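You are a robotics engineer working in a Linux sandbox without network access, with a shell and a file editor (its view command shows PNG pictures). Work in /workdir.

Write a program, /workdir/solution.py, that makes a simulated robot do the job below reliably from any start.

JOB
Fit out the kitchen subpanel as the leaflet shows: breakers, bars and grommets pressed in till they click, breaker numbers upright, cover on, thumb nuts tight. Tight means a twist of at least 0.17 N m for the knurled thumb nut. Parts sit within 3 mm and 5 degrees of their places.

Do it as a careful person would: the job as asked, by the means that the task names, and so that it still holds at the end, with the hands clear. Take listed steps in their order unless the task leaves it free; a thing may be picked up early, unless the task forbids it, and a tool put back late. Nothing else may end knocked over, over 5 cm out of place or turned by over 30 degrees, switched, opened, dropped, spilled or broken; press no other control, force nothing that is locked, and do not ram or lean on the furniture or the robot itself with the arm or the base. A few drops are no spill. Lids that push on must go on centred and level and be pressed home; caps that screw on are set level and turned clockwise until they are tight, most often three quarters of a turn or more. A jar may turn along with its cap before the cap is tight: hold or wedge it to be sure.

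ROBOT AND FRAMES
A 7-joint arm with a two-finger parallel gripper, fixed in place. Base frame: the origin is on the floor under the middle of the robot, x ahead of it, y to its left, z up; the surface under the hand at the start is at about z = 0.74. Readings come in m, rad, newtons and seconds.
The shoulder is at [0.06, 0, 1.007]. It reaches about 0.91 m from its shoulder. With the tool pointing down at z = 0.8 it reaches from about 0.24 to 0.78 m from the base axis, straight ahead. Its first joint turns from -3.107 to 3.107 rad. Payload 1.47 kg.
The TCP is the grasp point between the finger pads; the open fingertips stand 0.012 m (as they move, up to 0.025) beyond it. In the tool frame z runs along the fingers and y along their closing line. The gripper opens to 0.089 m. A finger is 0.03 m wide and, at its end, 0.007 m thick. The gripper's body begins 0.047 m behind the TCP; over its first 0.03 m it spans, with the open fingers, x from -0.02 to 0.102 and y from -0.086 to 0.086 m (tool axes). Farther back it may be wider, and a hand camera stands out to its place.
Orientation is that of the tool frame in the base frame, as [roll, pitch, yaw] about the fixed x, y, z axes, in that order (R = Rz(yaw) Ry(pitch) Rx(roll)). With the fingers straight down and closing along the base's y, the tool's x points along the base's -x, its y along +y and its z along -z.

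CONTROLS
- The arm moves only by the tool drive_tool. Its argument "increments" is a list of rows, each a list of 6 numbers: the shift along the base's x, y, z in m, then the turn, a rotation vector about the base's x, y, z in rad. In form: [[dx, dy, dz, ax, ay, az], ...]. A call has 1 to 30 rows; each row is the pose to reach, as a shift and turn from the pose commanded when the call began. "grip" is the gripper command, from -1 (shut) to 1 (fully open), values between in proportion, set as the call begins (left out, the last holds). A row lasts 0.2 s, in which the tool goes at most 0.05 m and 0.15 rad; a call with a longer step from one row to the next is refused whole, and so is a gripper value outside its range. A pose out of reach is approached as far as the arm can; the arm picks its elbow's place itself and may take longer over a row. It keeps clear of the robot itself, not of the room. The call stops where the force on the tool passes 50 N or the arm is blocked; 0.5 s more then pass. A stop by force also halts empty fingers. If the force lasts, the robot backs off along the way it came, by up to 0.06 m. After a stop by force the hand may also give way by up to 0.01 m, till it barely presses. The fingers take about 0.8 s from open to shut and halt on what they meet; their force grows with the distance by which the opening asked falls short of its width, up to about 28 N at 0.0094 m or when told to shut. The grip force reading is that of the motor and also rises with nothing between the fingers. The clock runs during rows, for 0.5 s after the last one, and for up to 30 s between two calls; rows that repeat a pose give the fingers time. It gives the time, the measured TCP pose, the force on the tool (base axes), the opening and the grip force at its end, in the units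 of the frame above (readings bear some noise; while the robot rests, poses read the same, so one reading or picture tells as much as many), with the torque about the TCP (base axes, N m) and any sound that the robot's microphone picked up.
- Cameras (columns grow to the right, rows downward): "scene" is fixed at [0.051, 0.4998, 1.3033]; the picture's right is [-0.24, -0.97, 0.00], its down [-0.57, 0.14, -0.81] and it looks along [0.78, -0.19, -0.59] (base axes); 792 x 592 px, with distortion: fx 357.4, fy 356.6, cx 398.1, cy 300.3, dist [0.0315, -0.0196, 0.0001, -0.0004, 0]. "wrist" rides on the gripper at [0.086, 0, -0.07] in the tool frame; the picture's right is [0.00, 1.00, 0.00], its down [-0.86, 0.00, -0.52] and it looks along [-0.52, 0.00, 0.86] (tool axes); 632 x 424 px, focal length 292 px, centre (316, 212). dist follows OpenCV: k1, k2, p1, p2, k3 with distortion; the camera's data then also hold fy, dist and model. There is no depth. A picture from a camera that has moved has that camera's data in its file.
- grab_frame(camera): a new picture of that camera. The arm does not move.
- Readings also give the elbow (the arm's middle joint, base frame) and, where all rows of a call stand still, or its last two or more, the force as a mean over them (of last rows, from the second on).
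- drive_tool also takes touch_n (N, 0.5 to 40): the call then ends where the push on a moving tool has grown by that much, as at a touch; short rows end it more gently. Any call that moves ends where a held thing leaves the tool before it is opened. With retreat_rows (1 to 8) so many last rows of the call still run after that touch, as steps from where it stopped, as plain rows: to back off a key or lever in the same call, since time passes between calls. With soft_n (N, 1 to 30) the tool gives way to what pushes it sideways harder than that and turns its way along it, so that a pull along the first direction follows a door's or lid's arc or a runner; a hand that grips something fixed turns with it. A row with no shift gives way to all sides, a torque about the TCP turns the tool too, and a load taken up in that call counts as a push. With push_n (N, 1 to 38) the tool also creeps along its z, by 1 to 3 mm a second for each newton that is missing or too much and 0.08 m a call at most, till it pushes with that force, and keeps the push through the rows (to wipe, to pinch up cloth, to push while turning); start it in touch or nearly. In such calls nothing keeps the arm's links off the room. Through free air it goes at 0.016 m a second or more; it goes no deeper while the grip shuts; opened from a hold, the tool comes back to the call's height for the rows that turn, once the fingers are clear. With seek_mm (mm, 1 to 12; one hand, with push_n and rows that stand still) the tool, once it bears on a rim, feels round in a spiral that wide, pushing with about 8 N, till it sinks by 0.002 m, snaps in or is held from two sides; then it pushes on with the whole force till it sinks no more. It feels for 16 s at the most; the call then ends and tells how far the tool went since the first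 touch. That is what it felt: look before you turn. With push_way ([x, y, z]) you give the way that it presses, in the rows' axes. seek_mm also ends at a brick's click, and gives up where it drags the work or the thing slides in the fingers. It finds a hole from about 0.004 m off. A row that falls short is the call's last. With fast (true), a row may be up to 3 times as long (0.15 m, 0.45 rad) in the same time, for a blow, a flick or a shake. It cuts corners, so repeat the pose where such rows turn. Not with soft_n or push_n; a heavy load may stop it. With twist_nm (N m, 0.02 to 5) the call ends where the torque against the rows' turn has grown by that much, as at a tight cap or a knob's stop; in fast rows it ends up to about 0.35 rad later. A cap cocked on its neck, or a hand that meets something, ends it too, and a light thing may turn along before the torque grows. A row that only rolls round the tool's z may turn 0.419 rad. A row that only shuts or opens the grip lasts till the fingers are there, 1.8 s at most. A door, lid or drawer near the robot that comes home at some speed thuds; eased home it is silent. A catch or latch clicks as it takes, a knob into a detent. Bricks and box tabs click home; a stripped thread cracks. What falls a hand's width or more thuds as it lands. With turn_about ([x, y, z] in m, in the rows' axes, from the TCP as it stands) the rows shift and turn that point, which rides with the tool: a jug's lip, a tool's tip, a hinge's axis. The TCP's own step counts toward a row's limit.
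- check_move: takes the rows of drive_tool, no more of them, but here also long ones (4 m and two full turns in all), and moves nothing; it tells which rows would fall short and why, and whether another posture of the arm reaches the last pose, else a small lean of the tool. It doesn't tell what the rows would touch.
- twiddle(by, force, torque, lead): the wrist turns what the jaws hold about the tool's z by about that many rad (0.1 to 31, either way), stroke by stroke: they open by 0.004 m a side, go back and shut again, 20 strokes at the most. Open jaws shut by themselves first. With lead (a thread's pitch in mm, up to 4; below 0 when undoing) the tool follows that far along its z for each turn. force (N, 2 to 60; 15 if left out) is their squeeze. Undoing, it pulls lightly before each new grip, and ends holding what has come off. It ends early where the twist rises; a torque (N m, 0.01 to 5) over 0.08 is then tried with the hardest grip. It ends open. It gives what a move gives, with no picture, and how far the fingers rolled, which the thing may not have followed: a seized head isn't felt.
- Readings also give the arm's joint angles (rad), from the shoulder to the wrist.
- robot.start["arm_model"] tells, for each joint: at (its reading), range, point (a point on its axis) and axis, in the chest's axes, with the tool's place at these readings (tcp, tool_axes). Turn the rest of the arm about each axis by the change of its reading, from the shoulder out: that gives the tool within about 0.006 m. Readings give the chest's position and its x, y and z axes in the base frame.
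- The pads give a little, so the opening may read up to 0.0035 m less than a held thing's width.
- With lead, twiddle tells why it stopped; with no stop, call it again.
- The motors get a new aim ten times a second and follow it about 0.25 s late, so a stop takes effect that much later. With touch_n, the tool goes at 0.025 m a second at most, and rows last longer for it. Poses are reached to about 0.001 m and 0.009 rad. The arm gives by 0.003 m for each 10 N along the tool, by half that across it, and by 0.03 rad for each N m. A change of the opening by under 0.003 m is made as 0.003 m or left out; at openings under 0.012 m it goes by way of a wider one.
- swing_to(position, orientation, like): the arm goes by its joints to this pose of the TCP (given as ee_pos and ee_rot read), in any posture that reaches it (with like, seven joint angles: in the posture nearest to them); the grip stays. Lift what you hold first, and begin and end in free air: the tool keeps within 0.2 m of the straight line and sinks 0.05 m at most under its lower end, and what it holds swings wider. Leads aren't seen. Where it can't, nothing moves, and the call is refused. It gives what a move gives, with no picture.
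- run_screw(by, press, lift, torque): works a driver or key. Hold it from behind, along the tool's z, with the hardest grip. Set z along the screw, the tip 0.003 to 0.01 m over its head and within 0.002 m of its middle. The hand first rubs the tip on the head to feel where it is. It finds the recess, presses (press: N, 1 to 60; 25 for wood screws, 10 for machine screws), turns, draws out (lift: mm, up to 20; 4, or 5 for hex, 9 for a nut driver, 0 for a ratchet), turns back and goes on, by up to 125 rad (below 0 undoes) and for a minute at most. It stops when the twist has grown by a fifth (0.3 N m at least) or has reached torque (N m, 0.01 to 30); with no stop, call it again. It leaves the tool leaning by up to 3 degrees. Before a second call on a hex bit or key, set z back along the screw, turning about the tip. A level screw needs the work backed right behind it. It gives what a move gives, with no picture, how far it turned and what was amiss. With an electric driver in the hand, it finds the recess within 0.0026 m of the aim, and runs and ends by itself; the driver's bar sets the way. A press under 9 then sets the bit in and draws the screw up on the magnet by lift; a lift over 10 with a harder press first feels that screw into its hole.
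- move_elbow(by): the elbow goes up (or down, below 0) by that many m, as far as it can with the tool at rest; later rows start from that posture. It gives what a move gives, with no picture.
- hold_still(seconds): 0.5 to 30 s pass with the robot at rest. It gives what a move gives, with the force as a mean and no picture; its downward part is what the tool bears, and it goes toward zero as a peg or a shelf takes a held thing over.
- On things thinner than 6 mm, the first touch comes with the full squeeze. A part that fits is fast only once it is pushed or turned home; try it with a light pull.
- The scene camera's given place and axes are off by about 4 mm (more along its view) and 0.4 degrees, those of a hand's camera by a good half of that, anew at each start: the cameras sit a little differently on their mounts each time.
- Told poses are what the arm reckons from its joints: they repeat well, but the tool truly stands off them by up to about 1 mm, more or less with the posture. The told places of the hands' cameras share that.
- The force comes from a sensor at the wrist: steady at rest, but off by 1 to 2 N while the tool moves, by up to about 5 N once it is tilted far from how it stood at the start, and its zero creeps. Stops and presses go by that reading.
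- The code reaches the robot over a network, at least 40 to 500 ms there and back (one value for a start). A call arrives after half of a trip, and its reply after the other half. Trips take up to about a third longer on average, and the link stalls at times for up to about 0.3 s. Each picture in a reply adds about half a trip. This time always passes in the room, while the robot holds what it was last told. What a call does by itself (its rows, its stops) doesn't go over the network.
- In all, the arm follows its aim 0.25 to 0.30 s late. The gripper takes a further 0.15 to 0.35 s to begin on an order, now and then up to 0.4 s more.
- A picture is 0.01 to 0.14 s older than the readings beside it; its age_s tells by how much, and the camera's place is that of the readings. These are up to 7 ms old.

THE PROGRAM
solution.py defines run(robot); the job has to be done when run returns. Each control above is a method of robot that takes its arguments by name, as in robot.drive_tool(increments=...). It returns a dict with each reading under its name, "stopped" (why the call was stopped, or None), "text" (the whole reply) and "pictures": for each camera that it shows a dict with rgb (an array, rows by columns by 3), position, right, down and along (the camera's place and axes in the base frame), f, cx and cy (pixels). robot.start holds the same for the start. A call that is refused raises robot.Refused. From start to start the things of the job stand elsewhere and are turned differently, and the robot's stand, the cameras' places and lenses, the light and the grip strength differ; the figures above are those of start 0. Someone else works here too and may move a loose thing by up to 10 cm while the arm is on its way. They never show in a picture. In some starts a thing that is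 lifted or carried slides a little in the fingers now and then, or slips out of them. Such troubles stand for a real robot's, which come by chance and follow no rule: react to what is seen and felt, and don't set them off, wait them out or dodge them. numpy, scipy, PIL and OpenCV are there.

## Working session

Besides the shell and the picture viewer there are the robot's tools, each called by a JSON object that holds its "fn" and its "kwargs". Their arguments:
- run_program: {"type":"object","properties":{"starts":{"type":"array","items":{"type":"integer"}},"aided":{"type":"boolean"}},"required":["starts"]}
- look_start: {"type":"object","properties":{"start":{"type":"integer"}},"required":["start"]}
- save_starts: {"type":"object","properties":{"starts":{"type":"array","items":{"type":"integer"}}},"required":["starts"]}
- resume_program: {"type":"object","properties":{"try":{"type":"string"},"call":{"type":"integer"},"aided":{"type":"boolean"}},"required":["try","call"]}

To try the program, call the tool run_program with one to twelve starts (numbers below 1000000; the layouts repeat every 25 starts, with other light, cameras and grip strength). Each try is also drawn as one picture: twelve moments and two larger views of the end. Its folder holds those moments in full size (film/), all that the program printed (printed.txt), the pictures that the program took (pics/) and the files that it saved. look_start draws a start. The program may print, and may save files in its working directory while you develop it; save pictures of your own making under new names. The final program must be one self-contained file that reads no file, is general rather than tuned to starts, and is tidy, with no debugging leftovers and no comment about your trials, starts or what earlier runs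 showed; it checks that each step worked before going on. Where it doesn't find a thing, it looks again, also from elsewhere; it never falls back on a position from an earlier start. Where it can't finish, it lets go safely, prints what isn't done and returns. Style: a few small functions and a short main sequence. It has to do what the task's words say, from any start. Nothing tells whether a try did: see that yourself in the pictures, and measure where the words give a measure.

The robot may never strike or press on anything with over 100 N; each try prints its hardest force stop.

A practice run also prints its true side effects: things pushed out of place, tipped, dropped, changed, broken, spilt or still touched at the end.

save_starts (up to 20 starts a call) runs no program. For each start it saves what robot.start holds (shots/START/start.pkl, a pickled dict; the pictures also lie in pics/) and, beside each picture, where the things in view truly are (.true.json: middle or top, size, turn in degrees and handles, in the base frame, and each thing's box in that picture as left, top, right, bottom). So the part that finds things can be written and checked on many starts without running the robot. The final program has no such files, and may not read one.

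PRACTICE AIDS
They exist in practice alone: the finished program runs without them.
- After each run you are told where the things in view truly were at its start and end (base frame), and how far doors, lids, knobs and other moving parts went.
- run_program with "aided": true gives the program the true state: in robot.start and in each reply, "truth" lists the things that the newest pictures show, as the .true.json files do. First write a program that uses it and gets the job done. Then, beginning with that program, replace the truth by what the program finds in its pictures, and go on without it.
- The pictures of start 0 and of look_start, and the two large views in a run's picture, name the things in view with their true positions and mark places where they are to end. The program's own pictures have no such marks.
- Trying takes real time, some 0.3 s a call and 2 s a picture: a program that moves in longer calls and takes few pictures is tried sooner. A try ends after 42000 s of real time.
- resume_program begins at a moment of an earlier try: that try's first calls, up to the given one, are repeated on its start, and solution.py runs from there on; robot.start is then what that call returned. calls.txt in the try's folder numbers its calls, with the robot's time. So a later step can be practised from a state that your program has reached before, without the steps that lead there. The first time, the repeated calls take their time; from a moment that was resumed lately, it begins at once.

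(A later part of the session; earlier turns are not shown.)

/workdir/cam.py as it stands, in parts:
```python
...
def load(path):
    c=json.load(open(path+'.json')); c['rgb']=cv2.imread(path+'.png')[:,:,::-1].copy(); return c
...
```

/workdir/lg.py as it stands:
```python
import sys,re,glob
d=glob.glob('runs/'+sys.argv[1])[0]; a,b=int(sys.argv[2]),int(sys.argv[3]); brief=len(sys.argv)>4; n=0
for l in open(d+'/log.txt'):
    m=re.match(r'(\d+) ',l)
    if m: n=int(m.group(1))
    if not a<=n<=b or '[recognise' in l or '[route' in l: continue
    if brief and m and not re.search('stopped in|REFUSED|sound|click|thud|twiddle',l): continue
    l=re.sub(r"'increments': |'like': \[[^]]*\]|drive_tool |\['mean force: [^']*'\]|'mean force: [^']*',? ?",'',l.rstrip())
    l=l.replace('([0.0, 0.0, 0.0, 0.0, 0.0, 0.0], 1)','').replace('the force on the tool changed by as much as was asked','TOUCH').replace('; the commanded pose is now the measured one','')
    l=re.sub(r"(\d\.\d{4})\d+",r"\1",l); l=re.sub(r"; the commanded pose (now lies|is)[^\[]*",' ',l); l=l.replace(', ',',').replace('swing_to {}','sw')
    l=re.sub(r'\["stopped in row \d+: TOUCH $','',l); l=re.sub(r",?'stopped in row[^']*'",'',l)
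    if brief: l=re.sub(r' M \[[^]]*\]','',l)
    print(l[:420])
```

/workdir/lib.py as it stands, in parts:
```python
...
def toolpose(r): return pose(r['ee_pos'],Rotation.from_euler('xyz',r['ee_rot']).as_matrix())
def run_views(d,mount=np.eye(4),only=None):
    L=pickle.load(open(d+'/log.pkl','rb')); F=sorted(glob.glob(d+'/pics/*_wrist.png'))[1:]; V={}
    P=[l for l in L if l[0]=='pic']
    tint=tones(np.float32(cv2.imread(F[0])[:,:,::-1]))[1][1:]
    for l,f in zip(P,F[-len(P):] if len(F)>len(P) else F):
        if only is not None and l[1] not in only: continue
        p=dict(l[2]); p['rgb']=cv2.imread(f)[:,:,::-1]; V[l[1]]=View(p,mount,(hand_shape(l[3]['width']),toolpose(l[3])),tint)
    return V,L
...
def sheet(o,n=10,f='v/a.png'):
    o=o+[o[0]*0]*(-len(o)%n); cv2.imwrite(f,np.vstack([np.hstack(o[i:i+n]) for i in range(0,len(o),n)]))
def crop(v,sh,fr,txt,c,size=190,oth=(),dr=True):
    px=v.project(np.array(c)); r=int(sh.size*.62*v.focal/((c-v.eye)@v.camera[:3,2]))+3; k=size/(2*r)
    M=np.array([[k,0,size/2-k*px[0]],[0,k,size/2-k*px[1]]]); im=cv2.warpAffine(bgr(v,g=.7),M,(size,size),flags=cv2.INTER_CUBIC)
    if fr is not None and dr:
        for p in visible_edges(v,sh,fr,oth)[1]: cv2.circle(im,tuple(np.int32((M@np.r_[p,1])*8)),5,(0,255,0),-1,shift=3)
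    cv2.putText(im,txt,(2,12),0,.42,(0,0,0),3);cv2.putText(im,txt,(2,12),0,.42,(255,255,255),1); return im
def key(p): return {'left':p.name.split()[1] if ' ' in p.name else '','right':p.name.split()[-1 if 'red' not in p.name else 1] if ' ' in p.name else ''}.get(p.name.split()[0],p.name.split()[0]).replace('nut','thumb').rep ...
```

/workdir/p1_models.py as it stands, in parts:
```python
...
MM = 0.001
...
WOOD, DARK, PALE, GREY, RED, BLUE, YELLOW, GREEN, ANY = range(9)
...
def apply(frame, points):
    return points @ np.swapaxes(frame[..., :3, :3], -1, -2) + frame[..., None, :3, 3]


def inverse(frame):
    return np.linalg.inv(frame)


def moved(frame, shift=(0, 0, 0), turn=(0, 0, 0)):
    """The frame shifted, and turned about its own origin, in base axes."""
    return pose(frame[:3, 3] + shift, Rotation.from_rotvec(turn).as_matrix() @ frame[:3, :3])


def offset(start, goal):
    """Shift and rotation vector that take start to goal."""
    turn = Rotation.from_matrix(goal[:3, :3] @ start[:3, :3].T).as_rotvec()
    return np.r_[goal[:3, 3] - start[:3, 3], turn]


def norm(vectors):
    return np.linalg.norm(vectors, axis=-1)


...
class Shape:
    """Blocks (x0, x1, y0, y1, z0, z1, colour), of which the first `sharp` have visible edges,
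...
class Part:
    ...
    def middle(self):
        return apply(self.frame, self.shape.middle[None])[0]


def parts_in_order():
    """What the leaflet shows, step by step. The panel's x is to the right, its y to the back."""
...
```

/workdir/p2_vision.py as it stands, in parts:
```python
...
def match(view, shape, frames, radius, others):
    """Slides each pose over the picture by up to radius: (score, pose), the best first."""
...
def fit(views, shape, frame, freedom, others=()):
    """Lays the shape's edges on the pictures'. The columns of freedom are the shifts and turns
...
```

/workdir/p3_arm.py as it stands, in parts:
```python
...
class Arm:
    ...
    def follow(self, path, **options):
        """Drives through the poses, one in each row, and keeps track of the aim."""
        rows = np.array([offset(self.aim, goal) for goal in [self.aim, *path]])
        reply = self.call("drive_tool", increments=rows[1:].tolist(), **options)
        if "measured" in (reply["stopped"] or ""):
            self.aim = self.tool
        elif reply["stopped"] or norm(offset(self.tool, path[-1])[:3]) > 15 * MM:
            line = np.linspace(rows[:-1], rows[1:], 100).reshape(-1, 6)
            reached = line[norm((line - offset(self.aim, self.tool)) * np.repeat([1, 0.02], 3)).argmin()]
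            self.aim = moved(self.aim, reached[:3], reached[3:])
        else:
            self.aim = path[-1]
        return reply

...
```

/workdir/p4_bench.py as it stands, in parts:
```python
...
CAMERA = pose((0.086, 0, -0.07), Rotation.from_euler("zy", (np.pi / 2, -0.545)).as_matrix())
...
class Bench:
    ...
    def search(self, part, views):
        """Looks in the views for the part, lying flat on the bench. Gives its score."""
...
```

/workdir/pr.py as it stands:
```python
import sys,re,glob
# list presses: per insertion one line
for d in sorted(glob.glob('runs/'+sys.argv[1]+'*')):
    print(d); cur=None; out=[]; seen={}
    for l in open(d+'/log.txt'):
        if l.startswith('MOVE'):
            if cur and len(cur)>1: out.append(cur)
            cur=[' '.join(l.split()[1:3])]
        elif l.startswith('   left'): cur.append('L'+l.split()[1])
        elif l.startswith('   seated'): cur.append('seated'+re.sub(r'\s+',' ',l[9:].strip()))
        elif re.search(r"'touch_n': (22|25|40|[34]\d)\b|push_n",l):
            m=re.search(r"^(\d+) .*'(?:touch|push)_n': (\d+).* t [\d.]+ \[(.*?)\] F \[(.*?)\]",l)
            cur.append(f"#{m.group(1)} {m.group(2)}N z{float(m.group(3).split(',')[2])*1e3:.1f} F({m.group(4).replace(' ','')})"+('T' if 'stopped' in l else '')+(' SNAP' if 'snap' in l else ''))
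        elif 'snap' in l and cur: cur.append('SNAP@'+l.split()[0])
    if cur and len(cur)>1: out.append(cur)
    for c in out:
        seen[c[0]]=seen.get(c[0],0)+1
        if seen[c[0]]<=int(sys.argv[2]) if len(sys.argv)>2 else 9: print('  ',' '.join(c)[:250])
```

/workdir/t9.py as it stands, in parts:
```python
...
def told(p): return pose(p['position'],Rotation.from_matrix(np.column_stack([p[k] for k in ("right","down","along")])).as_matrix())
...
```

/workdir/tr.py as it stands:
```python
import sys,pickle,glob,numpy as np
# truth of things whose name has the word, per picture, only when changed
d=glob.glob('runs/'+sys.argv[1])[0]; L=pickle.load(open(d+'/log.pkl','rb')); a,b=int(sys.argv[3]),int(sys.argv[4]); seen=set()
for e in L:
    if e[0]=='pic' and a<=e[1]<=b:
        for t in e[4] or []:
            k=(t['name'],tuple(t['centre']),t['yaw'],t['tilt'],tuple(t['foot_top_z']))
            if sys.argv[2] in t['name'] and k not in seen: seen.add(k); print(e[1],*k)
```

View /workdir/v/a.png

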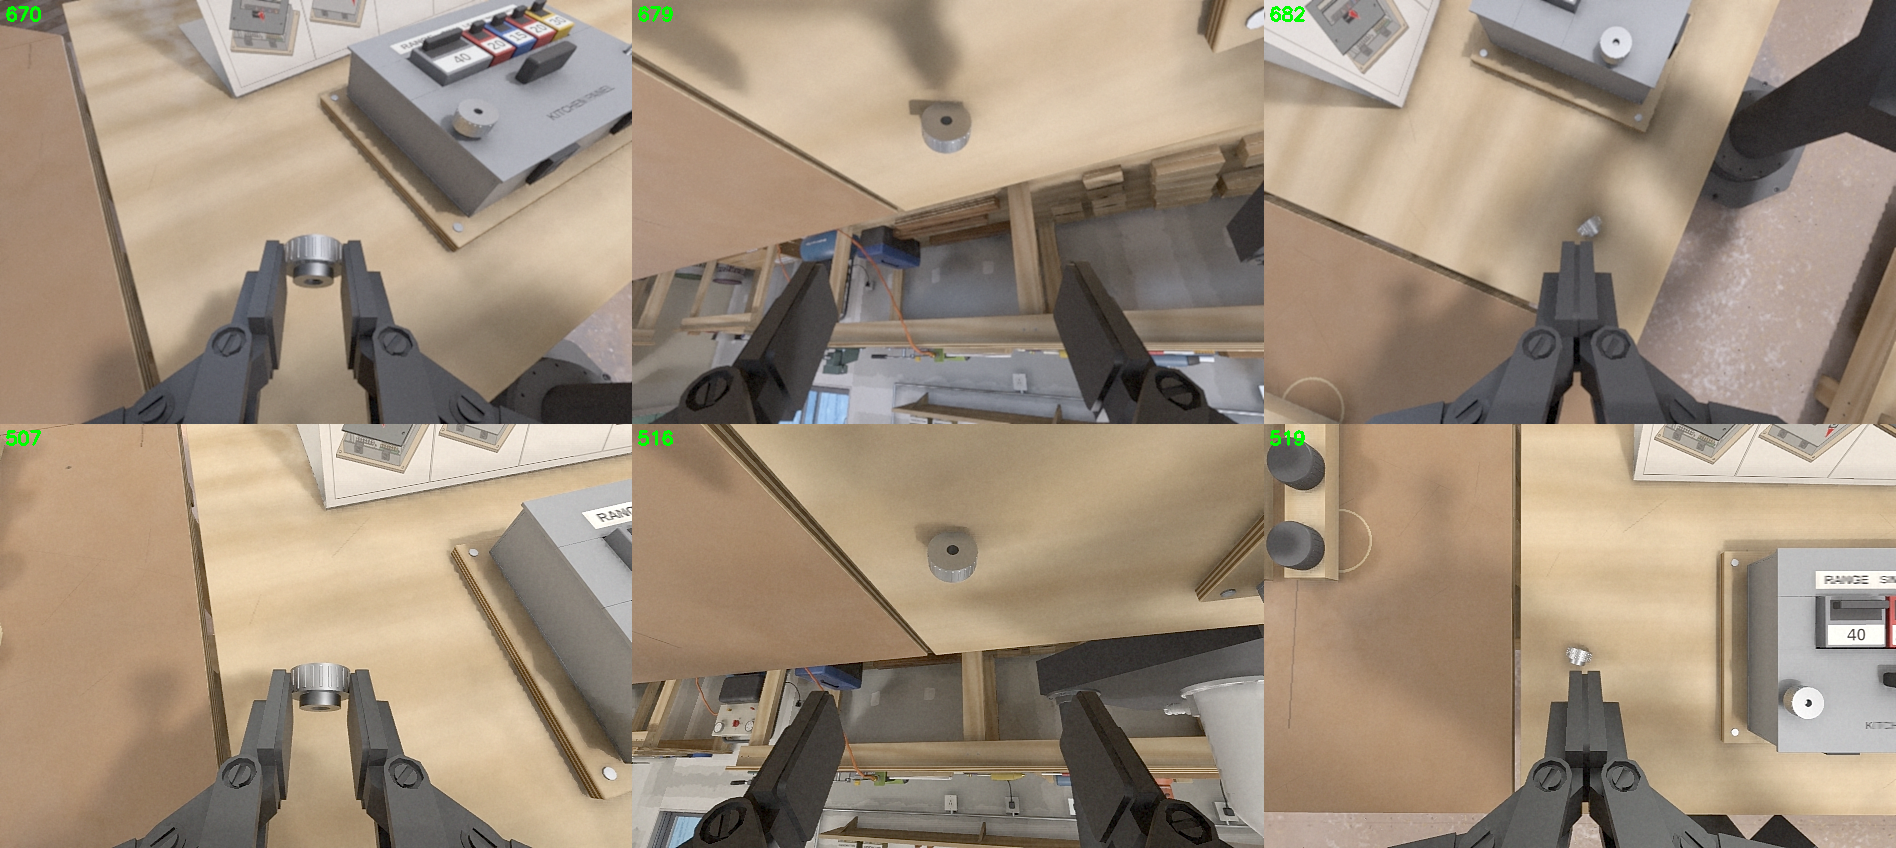

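```bash
cd /workdir && python3 pr.py 015 9 | grep -E "^runs|L[-0-9.]+ L" | sed -E 's/F\([^)]*\)//g' | cut -c1-230
```

```text
runs/015_start24
   green bar L9.6 L9.7 L3.9 #336 22N z797.9 T #337 32N z796.6 T SNAP seated[-0.7 1.7 2.5 1. -6.2 -0.7]
   left grommet L23.9 L23.8 L1.3 #375 22N z813.5 T #376 32N z812.1 T SNAP seated[-0.4 0.9 -0.1 -0.6 2.2 2.8]
   right grommet L23.9 L1.4 #587 22N z813.7 T #588 32N z812.3 T SNAP seated[ 0.1 1.1 -0. 2. -7.9 1.9]
runs/015_start25
   left red L10.4 L0.2 #90 22N z825.9 T SNAP seated[ 0.9 -1.6 -1. 4.3 -3.2 -4. ]
   yellow breaker L9.6 L0.0 #196 22N z826.0 T SNAP seated[ 0.6 -0.3 -1.4 -7.4 -0.6 0.2]
   right grommet L23.9 L23.6 L23.8 L23.6 L23.6 L24.9 L23.7 L23.8 L23.8 L24.6 L1.1 #411 22N z811.8 T SNAP seated[ 0.7 0.6 -0.2 -3.3 -1. -2.8]
runs/015_start27
   blue breaker L9.1 L-0.6 #125 22N z827.8 T #126 32N z826.1 T SNAP seated[ 0.2 -1.2 -2.3 0.5 -4.4 -2.7]
   yellow breaker L10.4 L1.4 #192 22N z825.9 T SNAP seated[ 0.1 -0.9 -1.3 -0.1 -2.4 -1.1]
   green bar L5.8 L6.4 L5.8 L6.5 L2.1 #266 22N z791.3 T SNAP seated[-0.6 -2. 0.1 -7.4 -3.5 -2.1]
   left grommet L23.8 L23.7 L1.2 #302 22N z811.5 T SNAP seated[-0.3 -0.3 0. -1.9 -1.6 1.2]
runs/015_start28
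   blue breaker L9.1 L8.8 L8.7 L0.0 #104 22N z827.5 T SNAP seated[ 1.1 -0.9 -1.2 4.6 -2.5 0.9]
   yellow breaker L9.1 L-0.0 #156 22N z828.6 T #157 32N z826.9 T SNAP seated[ 1. -0.5 -1.7 -0.3 -1.4 3.4]
runs/015_start29
runs/015_start30
   left red L3.7 L-0.5 #67 22N z833.3 T #68 32N z832.1 T SNAP seated[ 0. -0.6 -1.7 -1.4 -0.7 -0.1]
   left grommet L23.3 L0.8 #341 22N z812.9 T #342 32N z811.4 T SNAP seated[-1. 0.9 -0.7 0.7 -2.1 -0.8]
runs/015_start32
runs/015_start33
   blue breaker L5.3 L1.5 #125 22N z826.4 T SNAP seated[-0.2 -0.9 -0.9 -8.6 1.3 0.8]
   left grommet L23.3 L0.9 #327 22N z811.2 T SNAP seated[ 0.4 -0.3 -0.6 -2.1 -0.4 -0.3]
   right grommet L23.1 L0.6 #379 22N z811.9 T #380 32N z810.6 T SNAP seated[ 0.4 -0.5 -0.8 -2.3 -3.9 1.3]
runs/015_start34
   yellow breaker L5.9 L5.9 L9.0 L7.8 L11.2 L6.0 L9.7 L12.6 L12.6 L9.7 L8.4 L5.7 L9.6 L11.8 L5.8 L9.4 L9.6 L12.7 L12.3
   right grommet L25.7 L3.1 #505 22N z814.9 T #506 32N z813.7 T SNAP seated[ 0.8 -0.2 1.9 0.1 -0.3 -2.2]
runs/015_start36
runs/015_start37
runs/015_start46
   left grommet L22.8 L18.1 L22.7 L22.8 L23.7 L26.8 L22.8 L22.7 L23.3 L26.9 L22.9 L26.8 L22.7 L24.8 L23.1 L23.5 L22.7 L26.8 L20.3
   left grommet L24.1 L20.3 L25.4 L24.1 L24.1 L1.5 #474 22N z812.1 T SNAP seated[-1.3 -0.5 0.3 0.9 -1.4 0.3]
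```

```bash
cd /workdir && for s in 34 46 37 30 36; do echo == $s; grep -n -B7 -E "TROUBLE.*(grip missed|in the way)" runs/015_start$s/log.txt | grep -v recognise | sed -E "s/'increments': //; s/drive_tool //; s/M \[[^]]*\]//; s/\['mean force[^]]*\]'\]//" | cut -c1-190 | tail -6; done
```

```text
== 34
135-   [sight 0.4s] ('left red breaker', ([-463.3, 25.9, 11.4], [179.7, -44.7, 90.2]))
136-MOVE left red breaker 45 1.7 False tilt -27 
137-81 {([-2.5, -0.8, -80.7, 0.2, -0.0, -3.9], 5), 'touch_n': 6, 'grip': 0.3} t 214.7 [0.0972, 0.6951, 0.7704] F [0.1, 0.3, 0.1]  w 0.0584 0.0   
138-82 {([0.0, 0.0, 0.0, 0.0, 0.0, 0.0], 1), 'grip': -1.0} t 216.8 [0.0973, 0.6952, 0.7708] F [0.1, 0.2, 0.0]  w 0.0 22.8   
139-83 {([0.0, 0.0, 80.0, 0.0, 0.0, 0.0], 4)} t 218.6 [0.0975, 0.6951, 0.85] F [0.1, -0.1, 0.0]  w 0.0 22.5   
140:TROUBLE left red breaker the grip missed
== 46
495-   [sight 0.3s] ('green bar', ([414.2, 154.1, 6.3], [-89.8, 14.9, -90.0]))
496-MOVE green bar 70 1.9 False tilt -35 
497-326 {([-0.0, 0.4, -80.7, -0.1, -0.2, 0.4], 5), 'touch_n': 6, 'grip': 0.87} t 649.5 [0.6876, 0.2868, 0.7661] F [-0.7, 0.0, 1.2]  w 0.0827 0.0   
498-327 {([0.0, 0.0, 0.0, 0.0, 0.0, 0.0], 1), 'grip': -1.0} t 651.6 [0.6878, 0.2869, 0.7678] F [-1.5, -0.4, 4.5]  w 0.0 22.7   
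499-328 {([0.0, 0.0, 80.0, 0.0, 0.0, 0.0], 4)} t 653.0 [0.6872, 0.2865, 0.8463] F [-0.7, -0.2, 1.0]  w 0.0 22.8   
500:TROUBLE green bar the grip missed
== 37
307-   [sight 0.3s] ('white bar', ([311.6, 225.1, 6.8], [89.9, 60.1, 89.8]))
308-MOVE white bar 70 2.0 False tilt -35 
309-199 {([2.1, 0.9, -80.2, 0.0, -0.2, -1.8], 5), 'touch_n': 6, 'grip': 0.87} t 352.7 [0.6939, -0.1192, 0.7661] F [0.0, -0.3, -0.3]  w 0.0828 0.0   
310-200 {([0.0, 0.0, 0.0, 0.0, 0.0, 0.0], 1), 'grip': -1.0} t 355.1 [0.6945, -0.1199, 0.769] F [-1.0, -0.1, 5.5]  w 0.0 23.0   
311-201 {([0.0, 0.0, 80.0, 0.0, 0.0, 0.0], 4)} t 356.6 [0.6934, -0.1195, 0.8457] F [0.0, -0.2, -0.5]  w 0.0 22.5   
312:TROUBLE white bar the grip missed
== 30
712-   [sight 0.1s] ('right nut', ([-238.8, -91.0, 16.2], [-45.0, 0.1, -179.9]))
713-MOVE right nut 27 1.3 False tilt -35 
714-476 {([0.1, -1.6, -79.9, -0.0, -0.0, -0.0], 4), 'touch_n': 6, 'grip': -0.1} t 1088.5 [0.1105, 0.4692, 0.7715] F [-0.1, 0.6, 0.1]  w 0.0399 0.0   
715-477 {([0.0, 0.0, 0.0, 0.0, 0.0, 0.0], 1), 'grip': -1.0} t 1090.2 [0.1107, 0.4716, 0.7756] F [-0.3, 2.2, 11.5]  w 0.0 22.5   
716-478 {([0.0, 0.0, 80.0, 0.0, 0.0, 0.0], 4)} t 1091.3 [0.1102, 0.4689, 0.8168] F [0.1, 0.7, 0.0]  w 0.0 22.1  stopped in row 3: the held thing left the tool; the commanded pose is now the 
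717:TROUBLE right nut the grip missed
== 36
51-   sight score 0.76
52-   [sight 0.3s] ('grey breaker', ([-24.8, -141.1, -0.6], [-93.1, -0.2, -0.1]))
53-MOVE grey breaker 45 0.4 True tilt 0 
54-22 {([-0.1, -0.3, -80.8, -0.1, 0.5, 1.3], 5), 'touch_n': 6, 'grip': 0.3} t 40.5 [0.1555, 0.41, 0.814] F [0.3, -1.4, 1.9]  w 0.0575 0.1  stopped in row 4: the force on the tool changed by 
55-23 {([0.0, 0.0, 80.0, 0.0, 0.0, 0.0], 4)} t 41.9 [0.1556, 0.409, 0.8942] F [0.4, 0.1, -0.1]  w 0.0575 0.0   
56:TROUBLE grey breaker something is in the way of the fingers
```

```bash
cd /workdir && python3 tr.py 015_start34 "red" 70 95; echo; python3 tr.py 015_start46 green 315 340; echo; python3 tr.py 015_start37 white 190 215; echo; python3 tr.py 015_start36 grey 15 35; python3 lg.py 015_start34 255 330 | grep -v "^[0-9]* {(" | grep -B3 -A3 -E "gauge" | cut -c1-170 | head -30; grep -n -B22 "TROUBLE left grommet" runs/015_start46/log.txt | head -1 | cut -c1-100; grep -A12 "MOVE left grommet 16" runs/015_start46/log.txt | grep -E "pic|gauge|panel|MOVE" | cut -c1-170;  grep -A12 "MOVE yellow breaker 45 .* True" runs/015_start34/log.txt | grep -E "pic|gauge|panel|MOVE" | cut -c1-170
```

```text
72 red breaker (0.15, 0.346, 0.752) 166.0 90 (0.74, 0.764)
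72 red breaker (0.066, 0.696, 0.834) -168.0 90 (0.822, 0.846)
80 red breaker (0.065, 0.696, 0.752) -180.0 90 (0.74, 0.764)
86 red breaker (-0.022, 0.744, 0.752) 178.0 90 (0.74, 0.764)

317 green ground bar (0.697, 0.28, 0.827) -120.0 90 (0.82, 0.835)
325 green ground bar (0.698, 0.279, 0.747) -120.0 90 (0.74, 0.754)
333 green ground bar (0.76, 0.356, 0.747) -120.0 90 (0.74, 0.754)

190 white neutral bar (0.701, -0.115, 0.827) -60.0 90 (0.82, 0.834)
198 white neutral bar (0.702, -0.114, 0.747) -60.0 90 (0.74, 0.754)
204 white neutral bar (0.643, -0.122, 0.747) -61.0 90 (0.74, 0.754)
215 white neutral bar (0.401, 0.465, 0.836) 60.0 0 (0.821, 0.851)

15 grey double breaker (0.155, 0.41, 0.771) -138.0 0 (0.74, 0.802)
26 grey double breaker (0.127, 0.421, 0.771) -137.0 0 (0.74, 0.802)
258 sw t 614.7 [0.4096,0.3171,0.9072] F [-0.3,0.2,-0.9] M [-0.05,-0.04,0.0] w 0.0449 27.8 0.1
259 {} t 615.9 [0.4092,0.3178,0.9065] F [-0.2,0.1,-1.0] M [-0.02,-0.04,0.0] w 0.0449 27.2
260 pic
   gauge 0.71 [-1.3  0.1  1.5  1.8 -5.3  1. ] 0.69 [ -1.5   0.1   1.6   2.  -14.7   0.9]
   panel off 0.66 [ 0.2 -0.1  0.1 -0.1 -0.1  0.2]
   left 5.9
   left 5.9
--
319 sw t 734.1 [0.4087,0.3186,0.9066] F [0.4,0.6,-0.8] M [-0.06,0.01,0.01] w 0.0453 28.1 0.1
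320 {} t 736.0 [0.4095,0.3182,0.9071] F [-0.2,-0.1,-1.2] M [0.0,-0.02,0.0] w 0.0453 27.8
321 pic
   gauge 0.63 [ -0.8  -0.1   0.5   3.8 -24.2  -5.6] 0.63 [ -0.9  -0.    0.3   3.7 -28.3  -5.4]
   panel off 0.72 [ 0.1  0.2  0.1  0.3  0.2 -0.6]
   left -0.2
   seated [ 0.1  0.3 -1.7  1.8  4.3  0. ]
655-   left 24.8
MOVE left grommet 16 0.4 True tilt 0 
405 pic
   gauge 0.42 [ 1.  -0.3  1.2 -1.1 -9.1 -0.2] 0.48 [-0.9 -0.5  4.  -0.3  0.4  1.5]
   panel off 0.63 [ 0.3  0.1 -0.   0.   0.5  0.2]
MOVE left grommet 16 0.4 True tilt 0 
462 pic
   gauge 0.48 [-1.1 -0.6  0.7 -0.7 -0.   0.8] 0.47 [-1.7 -0.5  1.4 -0.2  1.9  0.2]
   panel off 0.62 [-0.1  0.1 -0.1  0.   0.3  0.1]
MOVE yellow breaker 45 0.6 True tilt 0 
260 pic
   gauge 0.71 [-1.3  0.1  1.5  1.8 -5.3  1. ] 0.69 [ -1.5   0.1   1.6   2.  -14.7   0.9]
   panel off 0.66 [ 0.2 -0.1  0.1 -0.1 -0.1  0.2]
MOVE yellow breaker 45 0.6 True tilt 2 
321 pic
   gauge 0.63 [ -0.8  -0.1   0.5   3.8 -24.2  -5.6] 0.63 [ -0.9  -0.    0.3   3.7 -28.3  -5.4]
   panel off 0.72 [ 0.1  0.2  0.1  0.3  0.2 -0.6]
```

```bash
cd /workdir && cat > gv.py <<'E'
# gauge overlays: RUN:picid ...
from lib import *
o=[]
for a in sys.argv[1:]:
    d,i=a.split(':'); d=glob.glob('runs/'+d)[0]; L=pickle.load(open(d+'/log.pkl','rb'))
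    for k in map(int,i.split(',')):
        st=[l for l in L if l[0]=='gauge' and l[5]==k][0]; V,_=run_views(d,st[2],[k]); v=V[k]; p=parts_in_order()[st[6]]
        fr=v.told@inverse(CAMERA)@inverse(st[7]); c=apply(fr,p.shape.middle[None])[0]
        o+=[crop(v,p.shape,fr,a.split('_')[1][:7]+f' {k}',c,380,dr=False),crop(v,p.shape,fr,'',c,380)]
        T=[t for t in [l for l in L if l[0]=='pic' and l[1]==k][0][4] if key(p) in t['name'] and norm(np.array(t['centre'])-c)<.02]
        print(k,p.name,(c*1e3).round(1),[(t['centre'],t['yaw'],t['tilt']) for t in T])
sheet(o,4)
E
python3 gv.py 015_start34:260,321 015_start46:405,462; python3 lg.py 015_start34 259 272 | cut -c1-200
```

```text
260 yellow breaker [410.1 316.6 872.1] [([0.41, 0.317, 0.873], -45.0, 0)]
321 yellow breaker [409.3 318.3 873.7] [([0.411, 0.318, 0.875], -45.0, 2)]
405 left grommet [207.  431.6 864.4] [([0.207, 0.432, 0.865], -45.0, 0)]
462 left grommet [207.8 431.  867.5] [([0.209, 0.431, 0.867], 135.0, 0)]
259 {} t 615.9 [0.4092,0.3178,0.9065] F [-0.2,0.1,-1.0] M [-0.02,-0.04,0.0] w 0.0449 27.2
260 pic
   gauge 0.71 [-1.3  0.1  1.5  1.8 -5.3  1. ] 0.69 [ -1.5   0.1   1.6   2.  -14.7   0.9]
   panel off 0.66 [ 0.2 -0.1  0.1 -0.1 -0.1  0.2]
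261 {([-0.6,0.4,-80.4,4.9,2.4,1.2],11),'touch_n': 3} t 621.7 [0.4093,0.3185,0.8344] F [0.1,0.1,0.6] M [-0.04,0.01,0.01] w 0.0449 28.1  stopped in row 9: TOUCH 
   left 5.9
262 {([0.0,0.0,4.0,0.0,0.0,0.0],1)} t 623.0 [0.4085,0.3177,0.8381] F [0.1,0.1,-1.2] M [-0.03,0.0,0.01] w 0.0449 27.5
263 {([0.6,-0.6,-11.9,-0.0,0.0,0.0],8),'touch_n': 3} t 625.2 [0.4095,0.3179,0.8344] F [-0.5,0.4,0.3] M [-0.06,-0.02,0.01] w 0.0449 27.5  stopped in row 6: TOUCH 
   left 5.9
264 {([0.0,0.0,4.0,0.0,0.0,0.0],1)} t 626.5 [0.4091,0.3173,0.8383] F [-0.3,0.4,-1.3] M [-0.07,-0.05,0.0] w 0.0449 27.9
265 {([-1.1,1.1,-11.9,-0.0,0.0,0.0],8),'touch_n': 3} t 628.7 [0.4088,0.319,0.8375] F [-0.5,-0.1,0.2] M [-0.04,-0.04,0.01] w 0.0449 27.7  stopped in row 5: TOUCH 
   left 9.0
266 {([0.0,0.0,4.0,0.0,0.0,0.0],1)} t 629.9 [0.4083,0.3184,0.8421] F [0.1,0.0,-1.5] M [-0.02,0.01,0.0] w 0.0449 27.7
267 {([1.7,-1.7,-15.0,-0.0,-0.0,0.0],10),'touch_n': 3} t 632.1 [0.4096,0.3173,0.8363] F [-1.3,1.3,-1.3] M [0.07,0.05,0.0] w 0.0449 27.7  stopped in row 6: TOUCH 
   left 7.8
268 {([0.0,0.0,4.0,0.0,0.0,0.0],1)} t 633.3 [0.4102,0.317,0.8405] F [-0.1,0.1,-1.0] M [-0.03,-0.02,0.0] w 0.0449 27.9
269 {([-2.3,2.3,-13.8,-0.0,-0.0,0.0],9),'touch_n': 3} t 634.8 [0.4078,0.3191,0.8397] F [0.8,-1.2,-1.0] M [-0.1,-0.06,0.06] w 0.0449 27.5  stopped in row 3: TOUCH 
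   left 11.2
270 {([0.0,0.0,4.0,0.0,0.0,0.0],1)} t 636.0 [0.4079,0.3195,0.8438] F [0.2,0.1,-1.2] M [-0.02,0.03,0.0] w 0.0449 28.0
271 {([2.5,-0.4,-17.2,-0.0,-0.0,0.0],10),'touch_n': 3} t 638.5 [0.4099,0.3182,0.8345] F [-0.5,-0.2,0.4] M [-0.07,-0.03,0.01] w 0.0449 27.6  stopped in row 8: TOUCH 
   left 6.0
272 {([0.0,0.0,4.0,0.0,0.0,0.0],1)} t 639.6 [0.4096,0.3182,0.8381] F [0.2,0.2,-1.2] M [-0.04,0.03,0.01] w 0.0449 27.5
```

View /workdir/v/a.png

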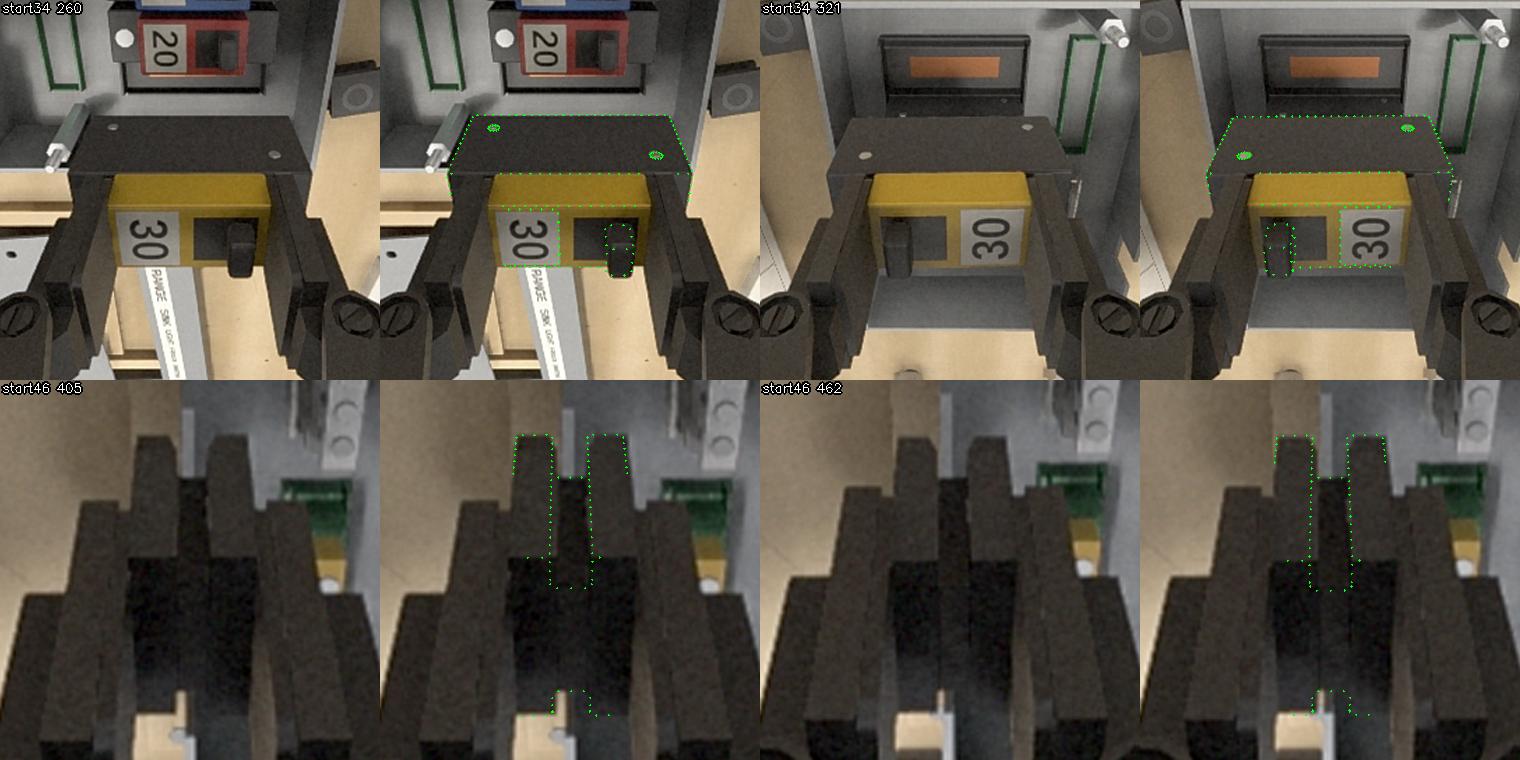

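```bash
cd /workdir && cat > so.py <<'E'
from lib import *
import re
rows=[]
for d in sorted(glob.glob('runs/'+sys.argv[1]+'*')):
    L=pickle.load(open(d+'/log.pkl','rb')); G={l[5]:l for l in L if l[0]=='gauge'}; PIC={l[1]:l for l in L if l[0]=='pic'}; P=parts_in_order()
    n=None
    for l in open(d+'/log.txt'):
        m=re.match(r'(\d+) pic',l)
        if m: n=int(m.group(1)); first=None; k=0
        m=re.search(r' t [\d.]+ \[(.*?)\] F',l)
        if m: pos=np.array(eval(m.group(1)))
        if l.startswith('   panel off'): off=np.array(l.split('[')[1].strip(' ]\n').split(),float)*1e-3
        if l.startswith('   left'):
            k+=1; last=pos
            if first is None: first=pos
        if l.startswith('   seated') and n in G:
            _,panel,_,_,_,_,i,grip=G[n]; tool=toolpose(PIC[n][3]); R=panel[:3,:3]
            seat=moved(panel,off[:3],off[3:])@P[i].seat
            tw=min(P[i].shape.twins,key=lambda t:norm(offset(seat@t@grip,tool)[3:])); goal=seat@tw@grip
            rows.append((i,np.sign(tool[:3,0]@R[:,0]),k,*((first-goal[:3,3])@R*1e3)[:2],*((last-goal[:3,3])@R*1e3)[:2],*((pos-goal[:3,3])@R*1e3)[:3]))
rows=np.array(rows); np.set_printoptions(precision=2,suppress=True,linewidth=150)
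for name,ids in (('grey',[0]),('brk',[1,2,3,4]),('bar',[5,6]),('grom',[7,8]),('cover',[9]),('nut',[10,11])):
    for s in (-1,1):
        r=rows[np.isin(rows[:,0],ids)&(rows[:,1]==s)]
        if len(r): print(name,s,len(r),'miss',(r[:,2]>1).sum(),'first',r[:,3:5].mean(0),r[:,3:5].std(0),'in',r[:,5:7].mean(0),r[:,5:7].std(0),'seated',r[:,7:].mean(0),r[:,7:].std(0))
r=rows[np.isin(rows[:,0],[1,2,3,4,7,8])&(rows[:,2]>1)]; print(r[:,:7])
E
python3 so.py 015
```

```text
grey -1 5 miss 0 first [0.38 0.25] [0.36 0.31] in [0.38 0.25] [0.36 0.31] seated [ 0.39  0.18 -2.01] [0.54 0.56 0.84]
grey 1 6 miss 0 first [-0.33  0.07] [0.22 0.23] in [-0.33  0.07] [0.22 0.23] seated [-0.52  0.1  -1.54] [0.51 0.58 0.37]
brk -1 33 miss 8 first [0.28 0.09] [0.36 0.39] in [0.57 0.  ] [0.41 0.31] seated [ 0.39  0.03 -1.48] [0.51 0.49 0.35]
brk 1 15 miss 0 first [-0.37  0.08] [0.32 0.3 ] in [-0.37  0.08] [0.32 0.3 ] seated [-0.37  0.02 -1.47] [0.42 0.35 0.32]
bar -1 23 miss 2 first [0.19 0.09] [0.49 0.33] in [0.15 0.05] [0.71 0.32] seated [ 0.13 -0.13  1.08] [0.9 0.4 0.7]
bar 1 1 miss 0 first [-0.09  0.41] [0. 0.] in [-0.09  0.41] [0. 0.] seated [0.19 0.41 2.14] [0. 0. 0.]
grom -1 22 miss 8 first [-0.07  0.1 ] [0.17 0.35] in [-0.19  0.09] [0.47 0.44] seated [-0.31 -0.06 -0.19] [0.46 0.58 0.38]
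grom 1 2 miss 1 first [-0.19  0.12] [0.03 0.02] in [0.35 0.39] [0.57 0.26] seated [0.49 0.18 1.11] [0.22 0.26 0.83]
cover 1 12 miss 0 first [ 0.01 -0.07] [0.29 0.26] in [ 0.01 -0.07] [0.29 0.26] seated [-0.09  0.16  0.62] [0.28 0.18 0.17]
nut -1 16 miss 0 first [-0.08  0.58] [0.56 0.42] in [-0.08  0.58] [0.56 0.42] seated [-0.15  0.24  1.26] [0.5  0.63 0.48]
nut 1 6 miss 0 first [0.3  0.54] [0.3  0.25] in [0.3  0.54] [0.3  0.25] seated [0.24 0.55 1.62] [0.29 1.13 0.64]
[[ 7.   -1.    3.    0.02  0.24 -0.97 -0.03]
 [ 8.   -1.    2.   -0.01  0.39 -1.21  0.23]
 [ 1.   -1.    2.    0.23  1.08  1.22  0.16]
 [ 4.   -1.    2.   -0.39  0.41  0.6   0.19]
 [ 8.   -1.   11.    0.02 -0.07 -1.    1.08]
 [ 2.   -1.    2.    0.12  0.78  1.33  0.26]
 [ 4.   -1.    2.   -0.7  -0.05  1.01 -0.47]
 [ 7.   -1.    3.   -0.27 -0.07  0.05 -0.12]
 [ 2.   -1.    4.    0.21  0.04  1.63  0.16]
 [ 4.   -1.    2.   -0.13  0.53  0.86  0.22]
 [ 1.   -1.    2.   -0.26  0.04  0.79 -0.03]
 [ 7.   -1.    2.    0.21  0.29 -0.74 -0.09]
 [ 2.   -1.    2.    0.17  0.48  1.27 -0.02]
 [ 7.   -1.    2.   -0.2   0.13  0.52  0.32]
 [ 8.   -1.    2.   -0.12  0.19  0.9   0.08]
 [ 8.    1.    2.   -0.16  0.1   0.92  0.65]
 [ 7.   -1.    6.    0.12 -0.2  -0.37 -0.76]]
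```

```bash
cd /workdir && cat > go.py <<'E'
import sys,re,glob,numpy as np
np.set_printoptions(precision=2,suppress=True,linewidth=150); D={}
for d in sorted(glob.glob('runs/'+sys.argv[1]+'*')):
    for l in open(d+'/log.txt'):
        if l.startswith('MOVE'): w=l.split(); k=('grey' if w[1]=='grey' else 'cover' if w[1]=='cover' else [x for x in w if x in('breaker','bar','grommet','nut')][0],'True' in l); g=None; L=None
        if l.startswith('   gauge'):
            a,b=[np.array(x.split(),float) for x in re.findall(r'\[(.*?)\]',l)]; s=[float(x) for x in re.findall(r'(0\.\d+) \[',l)]; g=np.r_[s[0],a,s[1]-.04>s[0]] if len(s)==2 else None
        if l.startswith('   left'): L=float(l.split()[1])
        if l.startswith('   seated') and g is not None: D.setdefault(k,[]).append(np.r_[g,L])
for k,v in D.items(): v=np.array(v); print(k,len(v),'\n  mean',v.mean(0),'\n  std ',v.std(0),'corr z,L',np.corrcoef(v[:,3],v[:,-1])[0,1].round(2))
E
python3 go.py 015
```

```text
('grey', True) 11 
  mean [ 0.64 -0.45 -0.02  1.12 -0.57 -6.4   0.07  0.   -0.04] 
  std  [0.04 0.5  0.23 0.83 1.27 3.82 1.98 0.   0.17] corr z,L 0.18
('breaker', True) 48 
  mean [  0.66  -0.62  -0.05   1.23   0.89 -10.11   0.34   0.12   0.06] 
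  std  [0.06 0.66 0.23 0.57 1.42 7.92 1.77 0.33 0.52] corr z,L 0.07
('bar', True) 24 
  mean [ 0.54  0.22  0.08 -0.41 -0.1  -7.02  0.13  0.04  3.06] 
  std  [0.05 0.89 0.25 0.7  1.1  7.21 3.97 0.2  0.67] corr z,L 0.2
('grommet', True) 24 
  mean [ 0.47  0.05 -0.02  1.03 -0.1  -3.17  0.73  0.    1.28] 
  std  [0.05 0.45 0.4  0.27 0.61 2.9  1.52 0.   0.57] corr z,L 0.05
('cover', True) 12 
  mean [ 0.67  0.21 -0.12  0.04  2.54  0.53 -0.53  0.    0.64] 
  std  [0.03 0.36 0.27 0.24 0.8  1.88 0.91 0.   0.19] corr z,L -0.44
('nut', True) 22 
  mean [0.69 0.61 0.03 0.08 0.   0.   0.   0.05 7.52] 
  std  [0.04 0.38 0.26 0.06 0.   0.   0.   0.21 0.81] corr z,L 0.14
```

```bash
cd /workdir && cat > gb.py <<'E'
from lib import *
np.set_printoptions(precision=2,suppress=True,linewidth=150); C=[]
for d in sorted(glob.glob('runs/015*')):
    L=pickle.load(open(d+'/log.pkl','rb')); S=[l for l in L if l[0] in('pick','gauge')]; ids=[]
    for a,b in zip(S,S[1:]):
        if a[0]=='pick' and b[0]=='gauge' and a[6] in (1,2,3,4) and abs(a[7][2,2]+1)<1e-3 and a[7][2,3]>.05: ids.append((b[5],a[6],a[7])); mount=b[2]
    V,_=run_views(d,mount,[i[0] for i in ids])
    for n,i,g in ids:
        v=V[n]; v.maps=None; C.append((v,i,g))
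def shape(e,f,g):
    half=12
    return Shape([(e-half, half-e, e-37.5, 37.5-e, g, 38-g, DARK), (f-half, half-f, f-22.5, 22.5-f, 38-g, 53-g, RED),
                  (1 - half, half - 1, -21, -3, 53, 53.2, PALE), (-5, 5, 10, 17, 53, 62, DARK),
                  (3 - half, half - 3, 1, 20, 53, 53.1, DARK)],
                 [(x, y, z, 0, 2) for x in (-half, half) for y, z in ((28, 28), (-28, 10))], sharp=4)
for e,f,g,zs in ((0,0,0,.8),(.3,0,0,.8),(.3,.3,0,.8),(.3,.3,.3,.8),(.5,.3,0,.8),(0,0,0,.2),(.3,0,0,.3)):
    sh=shape(e,f,g); R=[]
    for v,i,grip in C:
        tool=v.told@inverse(CAMERA); axes=np.kron(np.eye(2),tool[:3,:3])
        s,fr=fit([v],sh,tool@inverse(grip),axes*[1.2*MM,.5*MM,zs*MM,.003,.012,.005]); R.append(np.r_[s,offset(inverse(grip),inverse(tool)@fr)*1e3])
    R=np.array(R); print(e,f,g,zs,len(R),np.median(R,0),1.48*np.median(abs(R-np.median(R,0)),0))
E
time python3 gb.py
```

```text
0 0 0 0.8 49 [ 0.68 -0.63 -0.05  1.2   0.88 -8.58  0.53] [0.05 0.51 0.22 0.53 1.56 8.02 1.95]
0.3 0 0 0.8 49 [ 0.67  0.13 -0.04  0.54  1.04 -4.43  1.04] [0.06 0.48 0.23 0.5  1.88 4.91 1.67]
0.3 0.3 0 0.8 49 [ 0.67  0.14 -0.03  0.39  1.13 -7.    0.84] [0.06 0.53 0.2  0.52 2.1  4.49 1.66]
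0.3 0.3 0.3 0.8 49 [ 0.67  0.36 -0.04  0.31  1.15 -3.34  0.82] [0.05 0.46 0.22 0.52 1.96 6.26 1.35]
0.5 0.3 0 0.8 49 [ 0.66  0.56 -0.04  0.02  1.32 -6.15  0.51] [0.06 0.49 0.19 0.46 1.96 5.73 1.64]
0 0 0 0.2 49 [  0.62  -0.16   0.06   0.22   0.33 -13.11   0.54] [0.06 0.48 0.23 0.09 1.37 8.83 1.76]
0.3 0 0 0.3 49 [ 0.66  0.21 -0.06  0.35  1.04 -6.36  0.95] [0.05 0.37 0.21 0.25 1.83 8.32 1.7 ]
real	0m7.332s
user	0m11.113s
sys	0m0.384s
```

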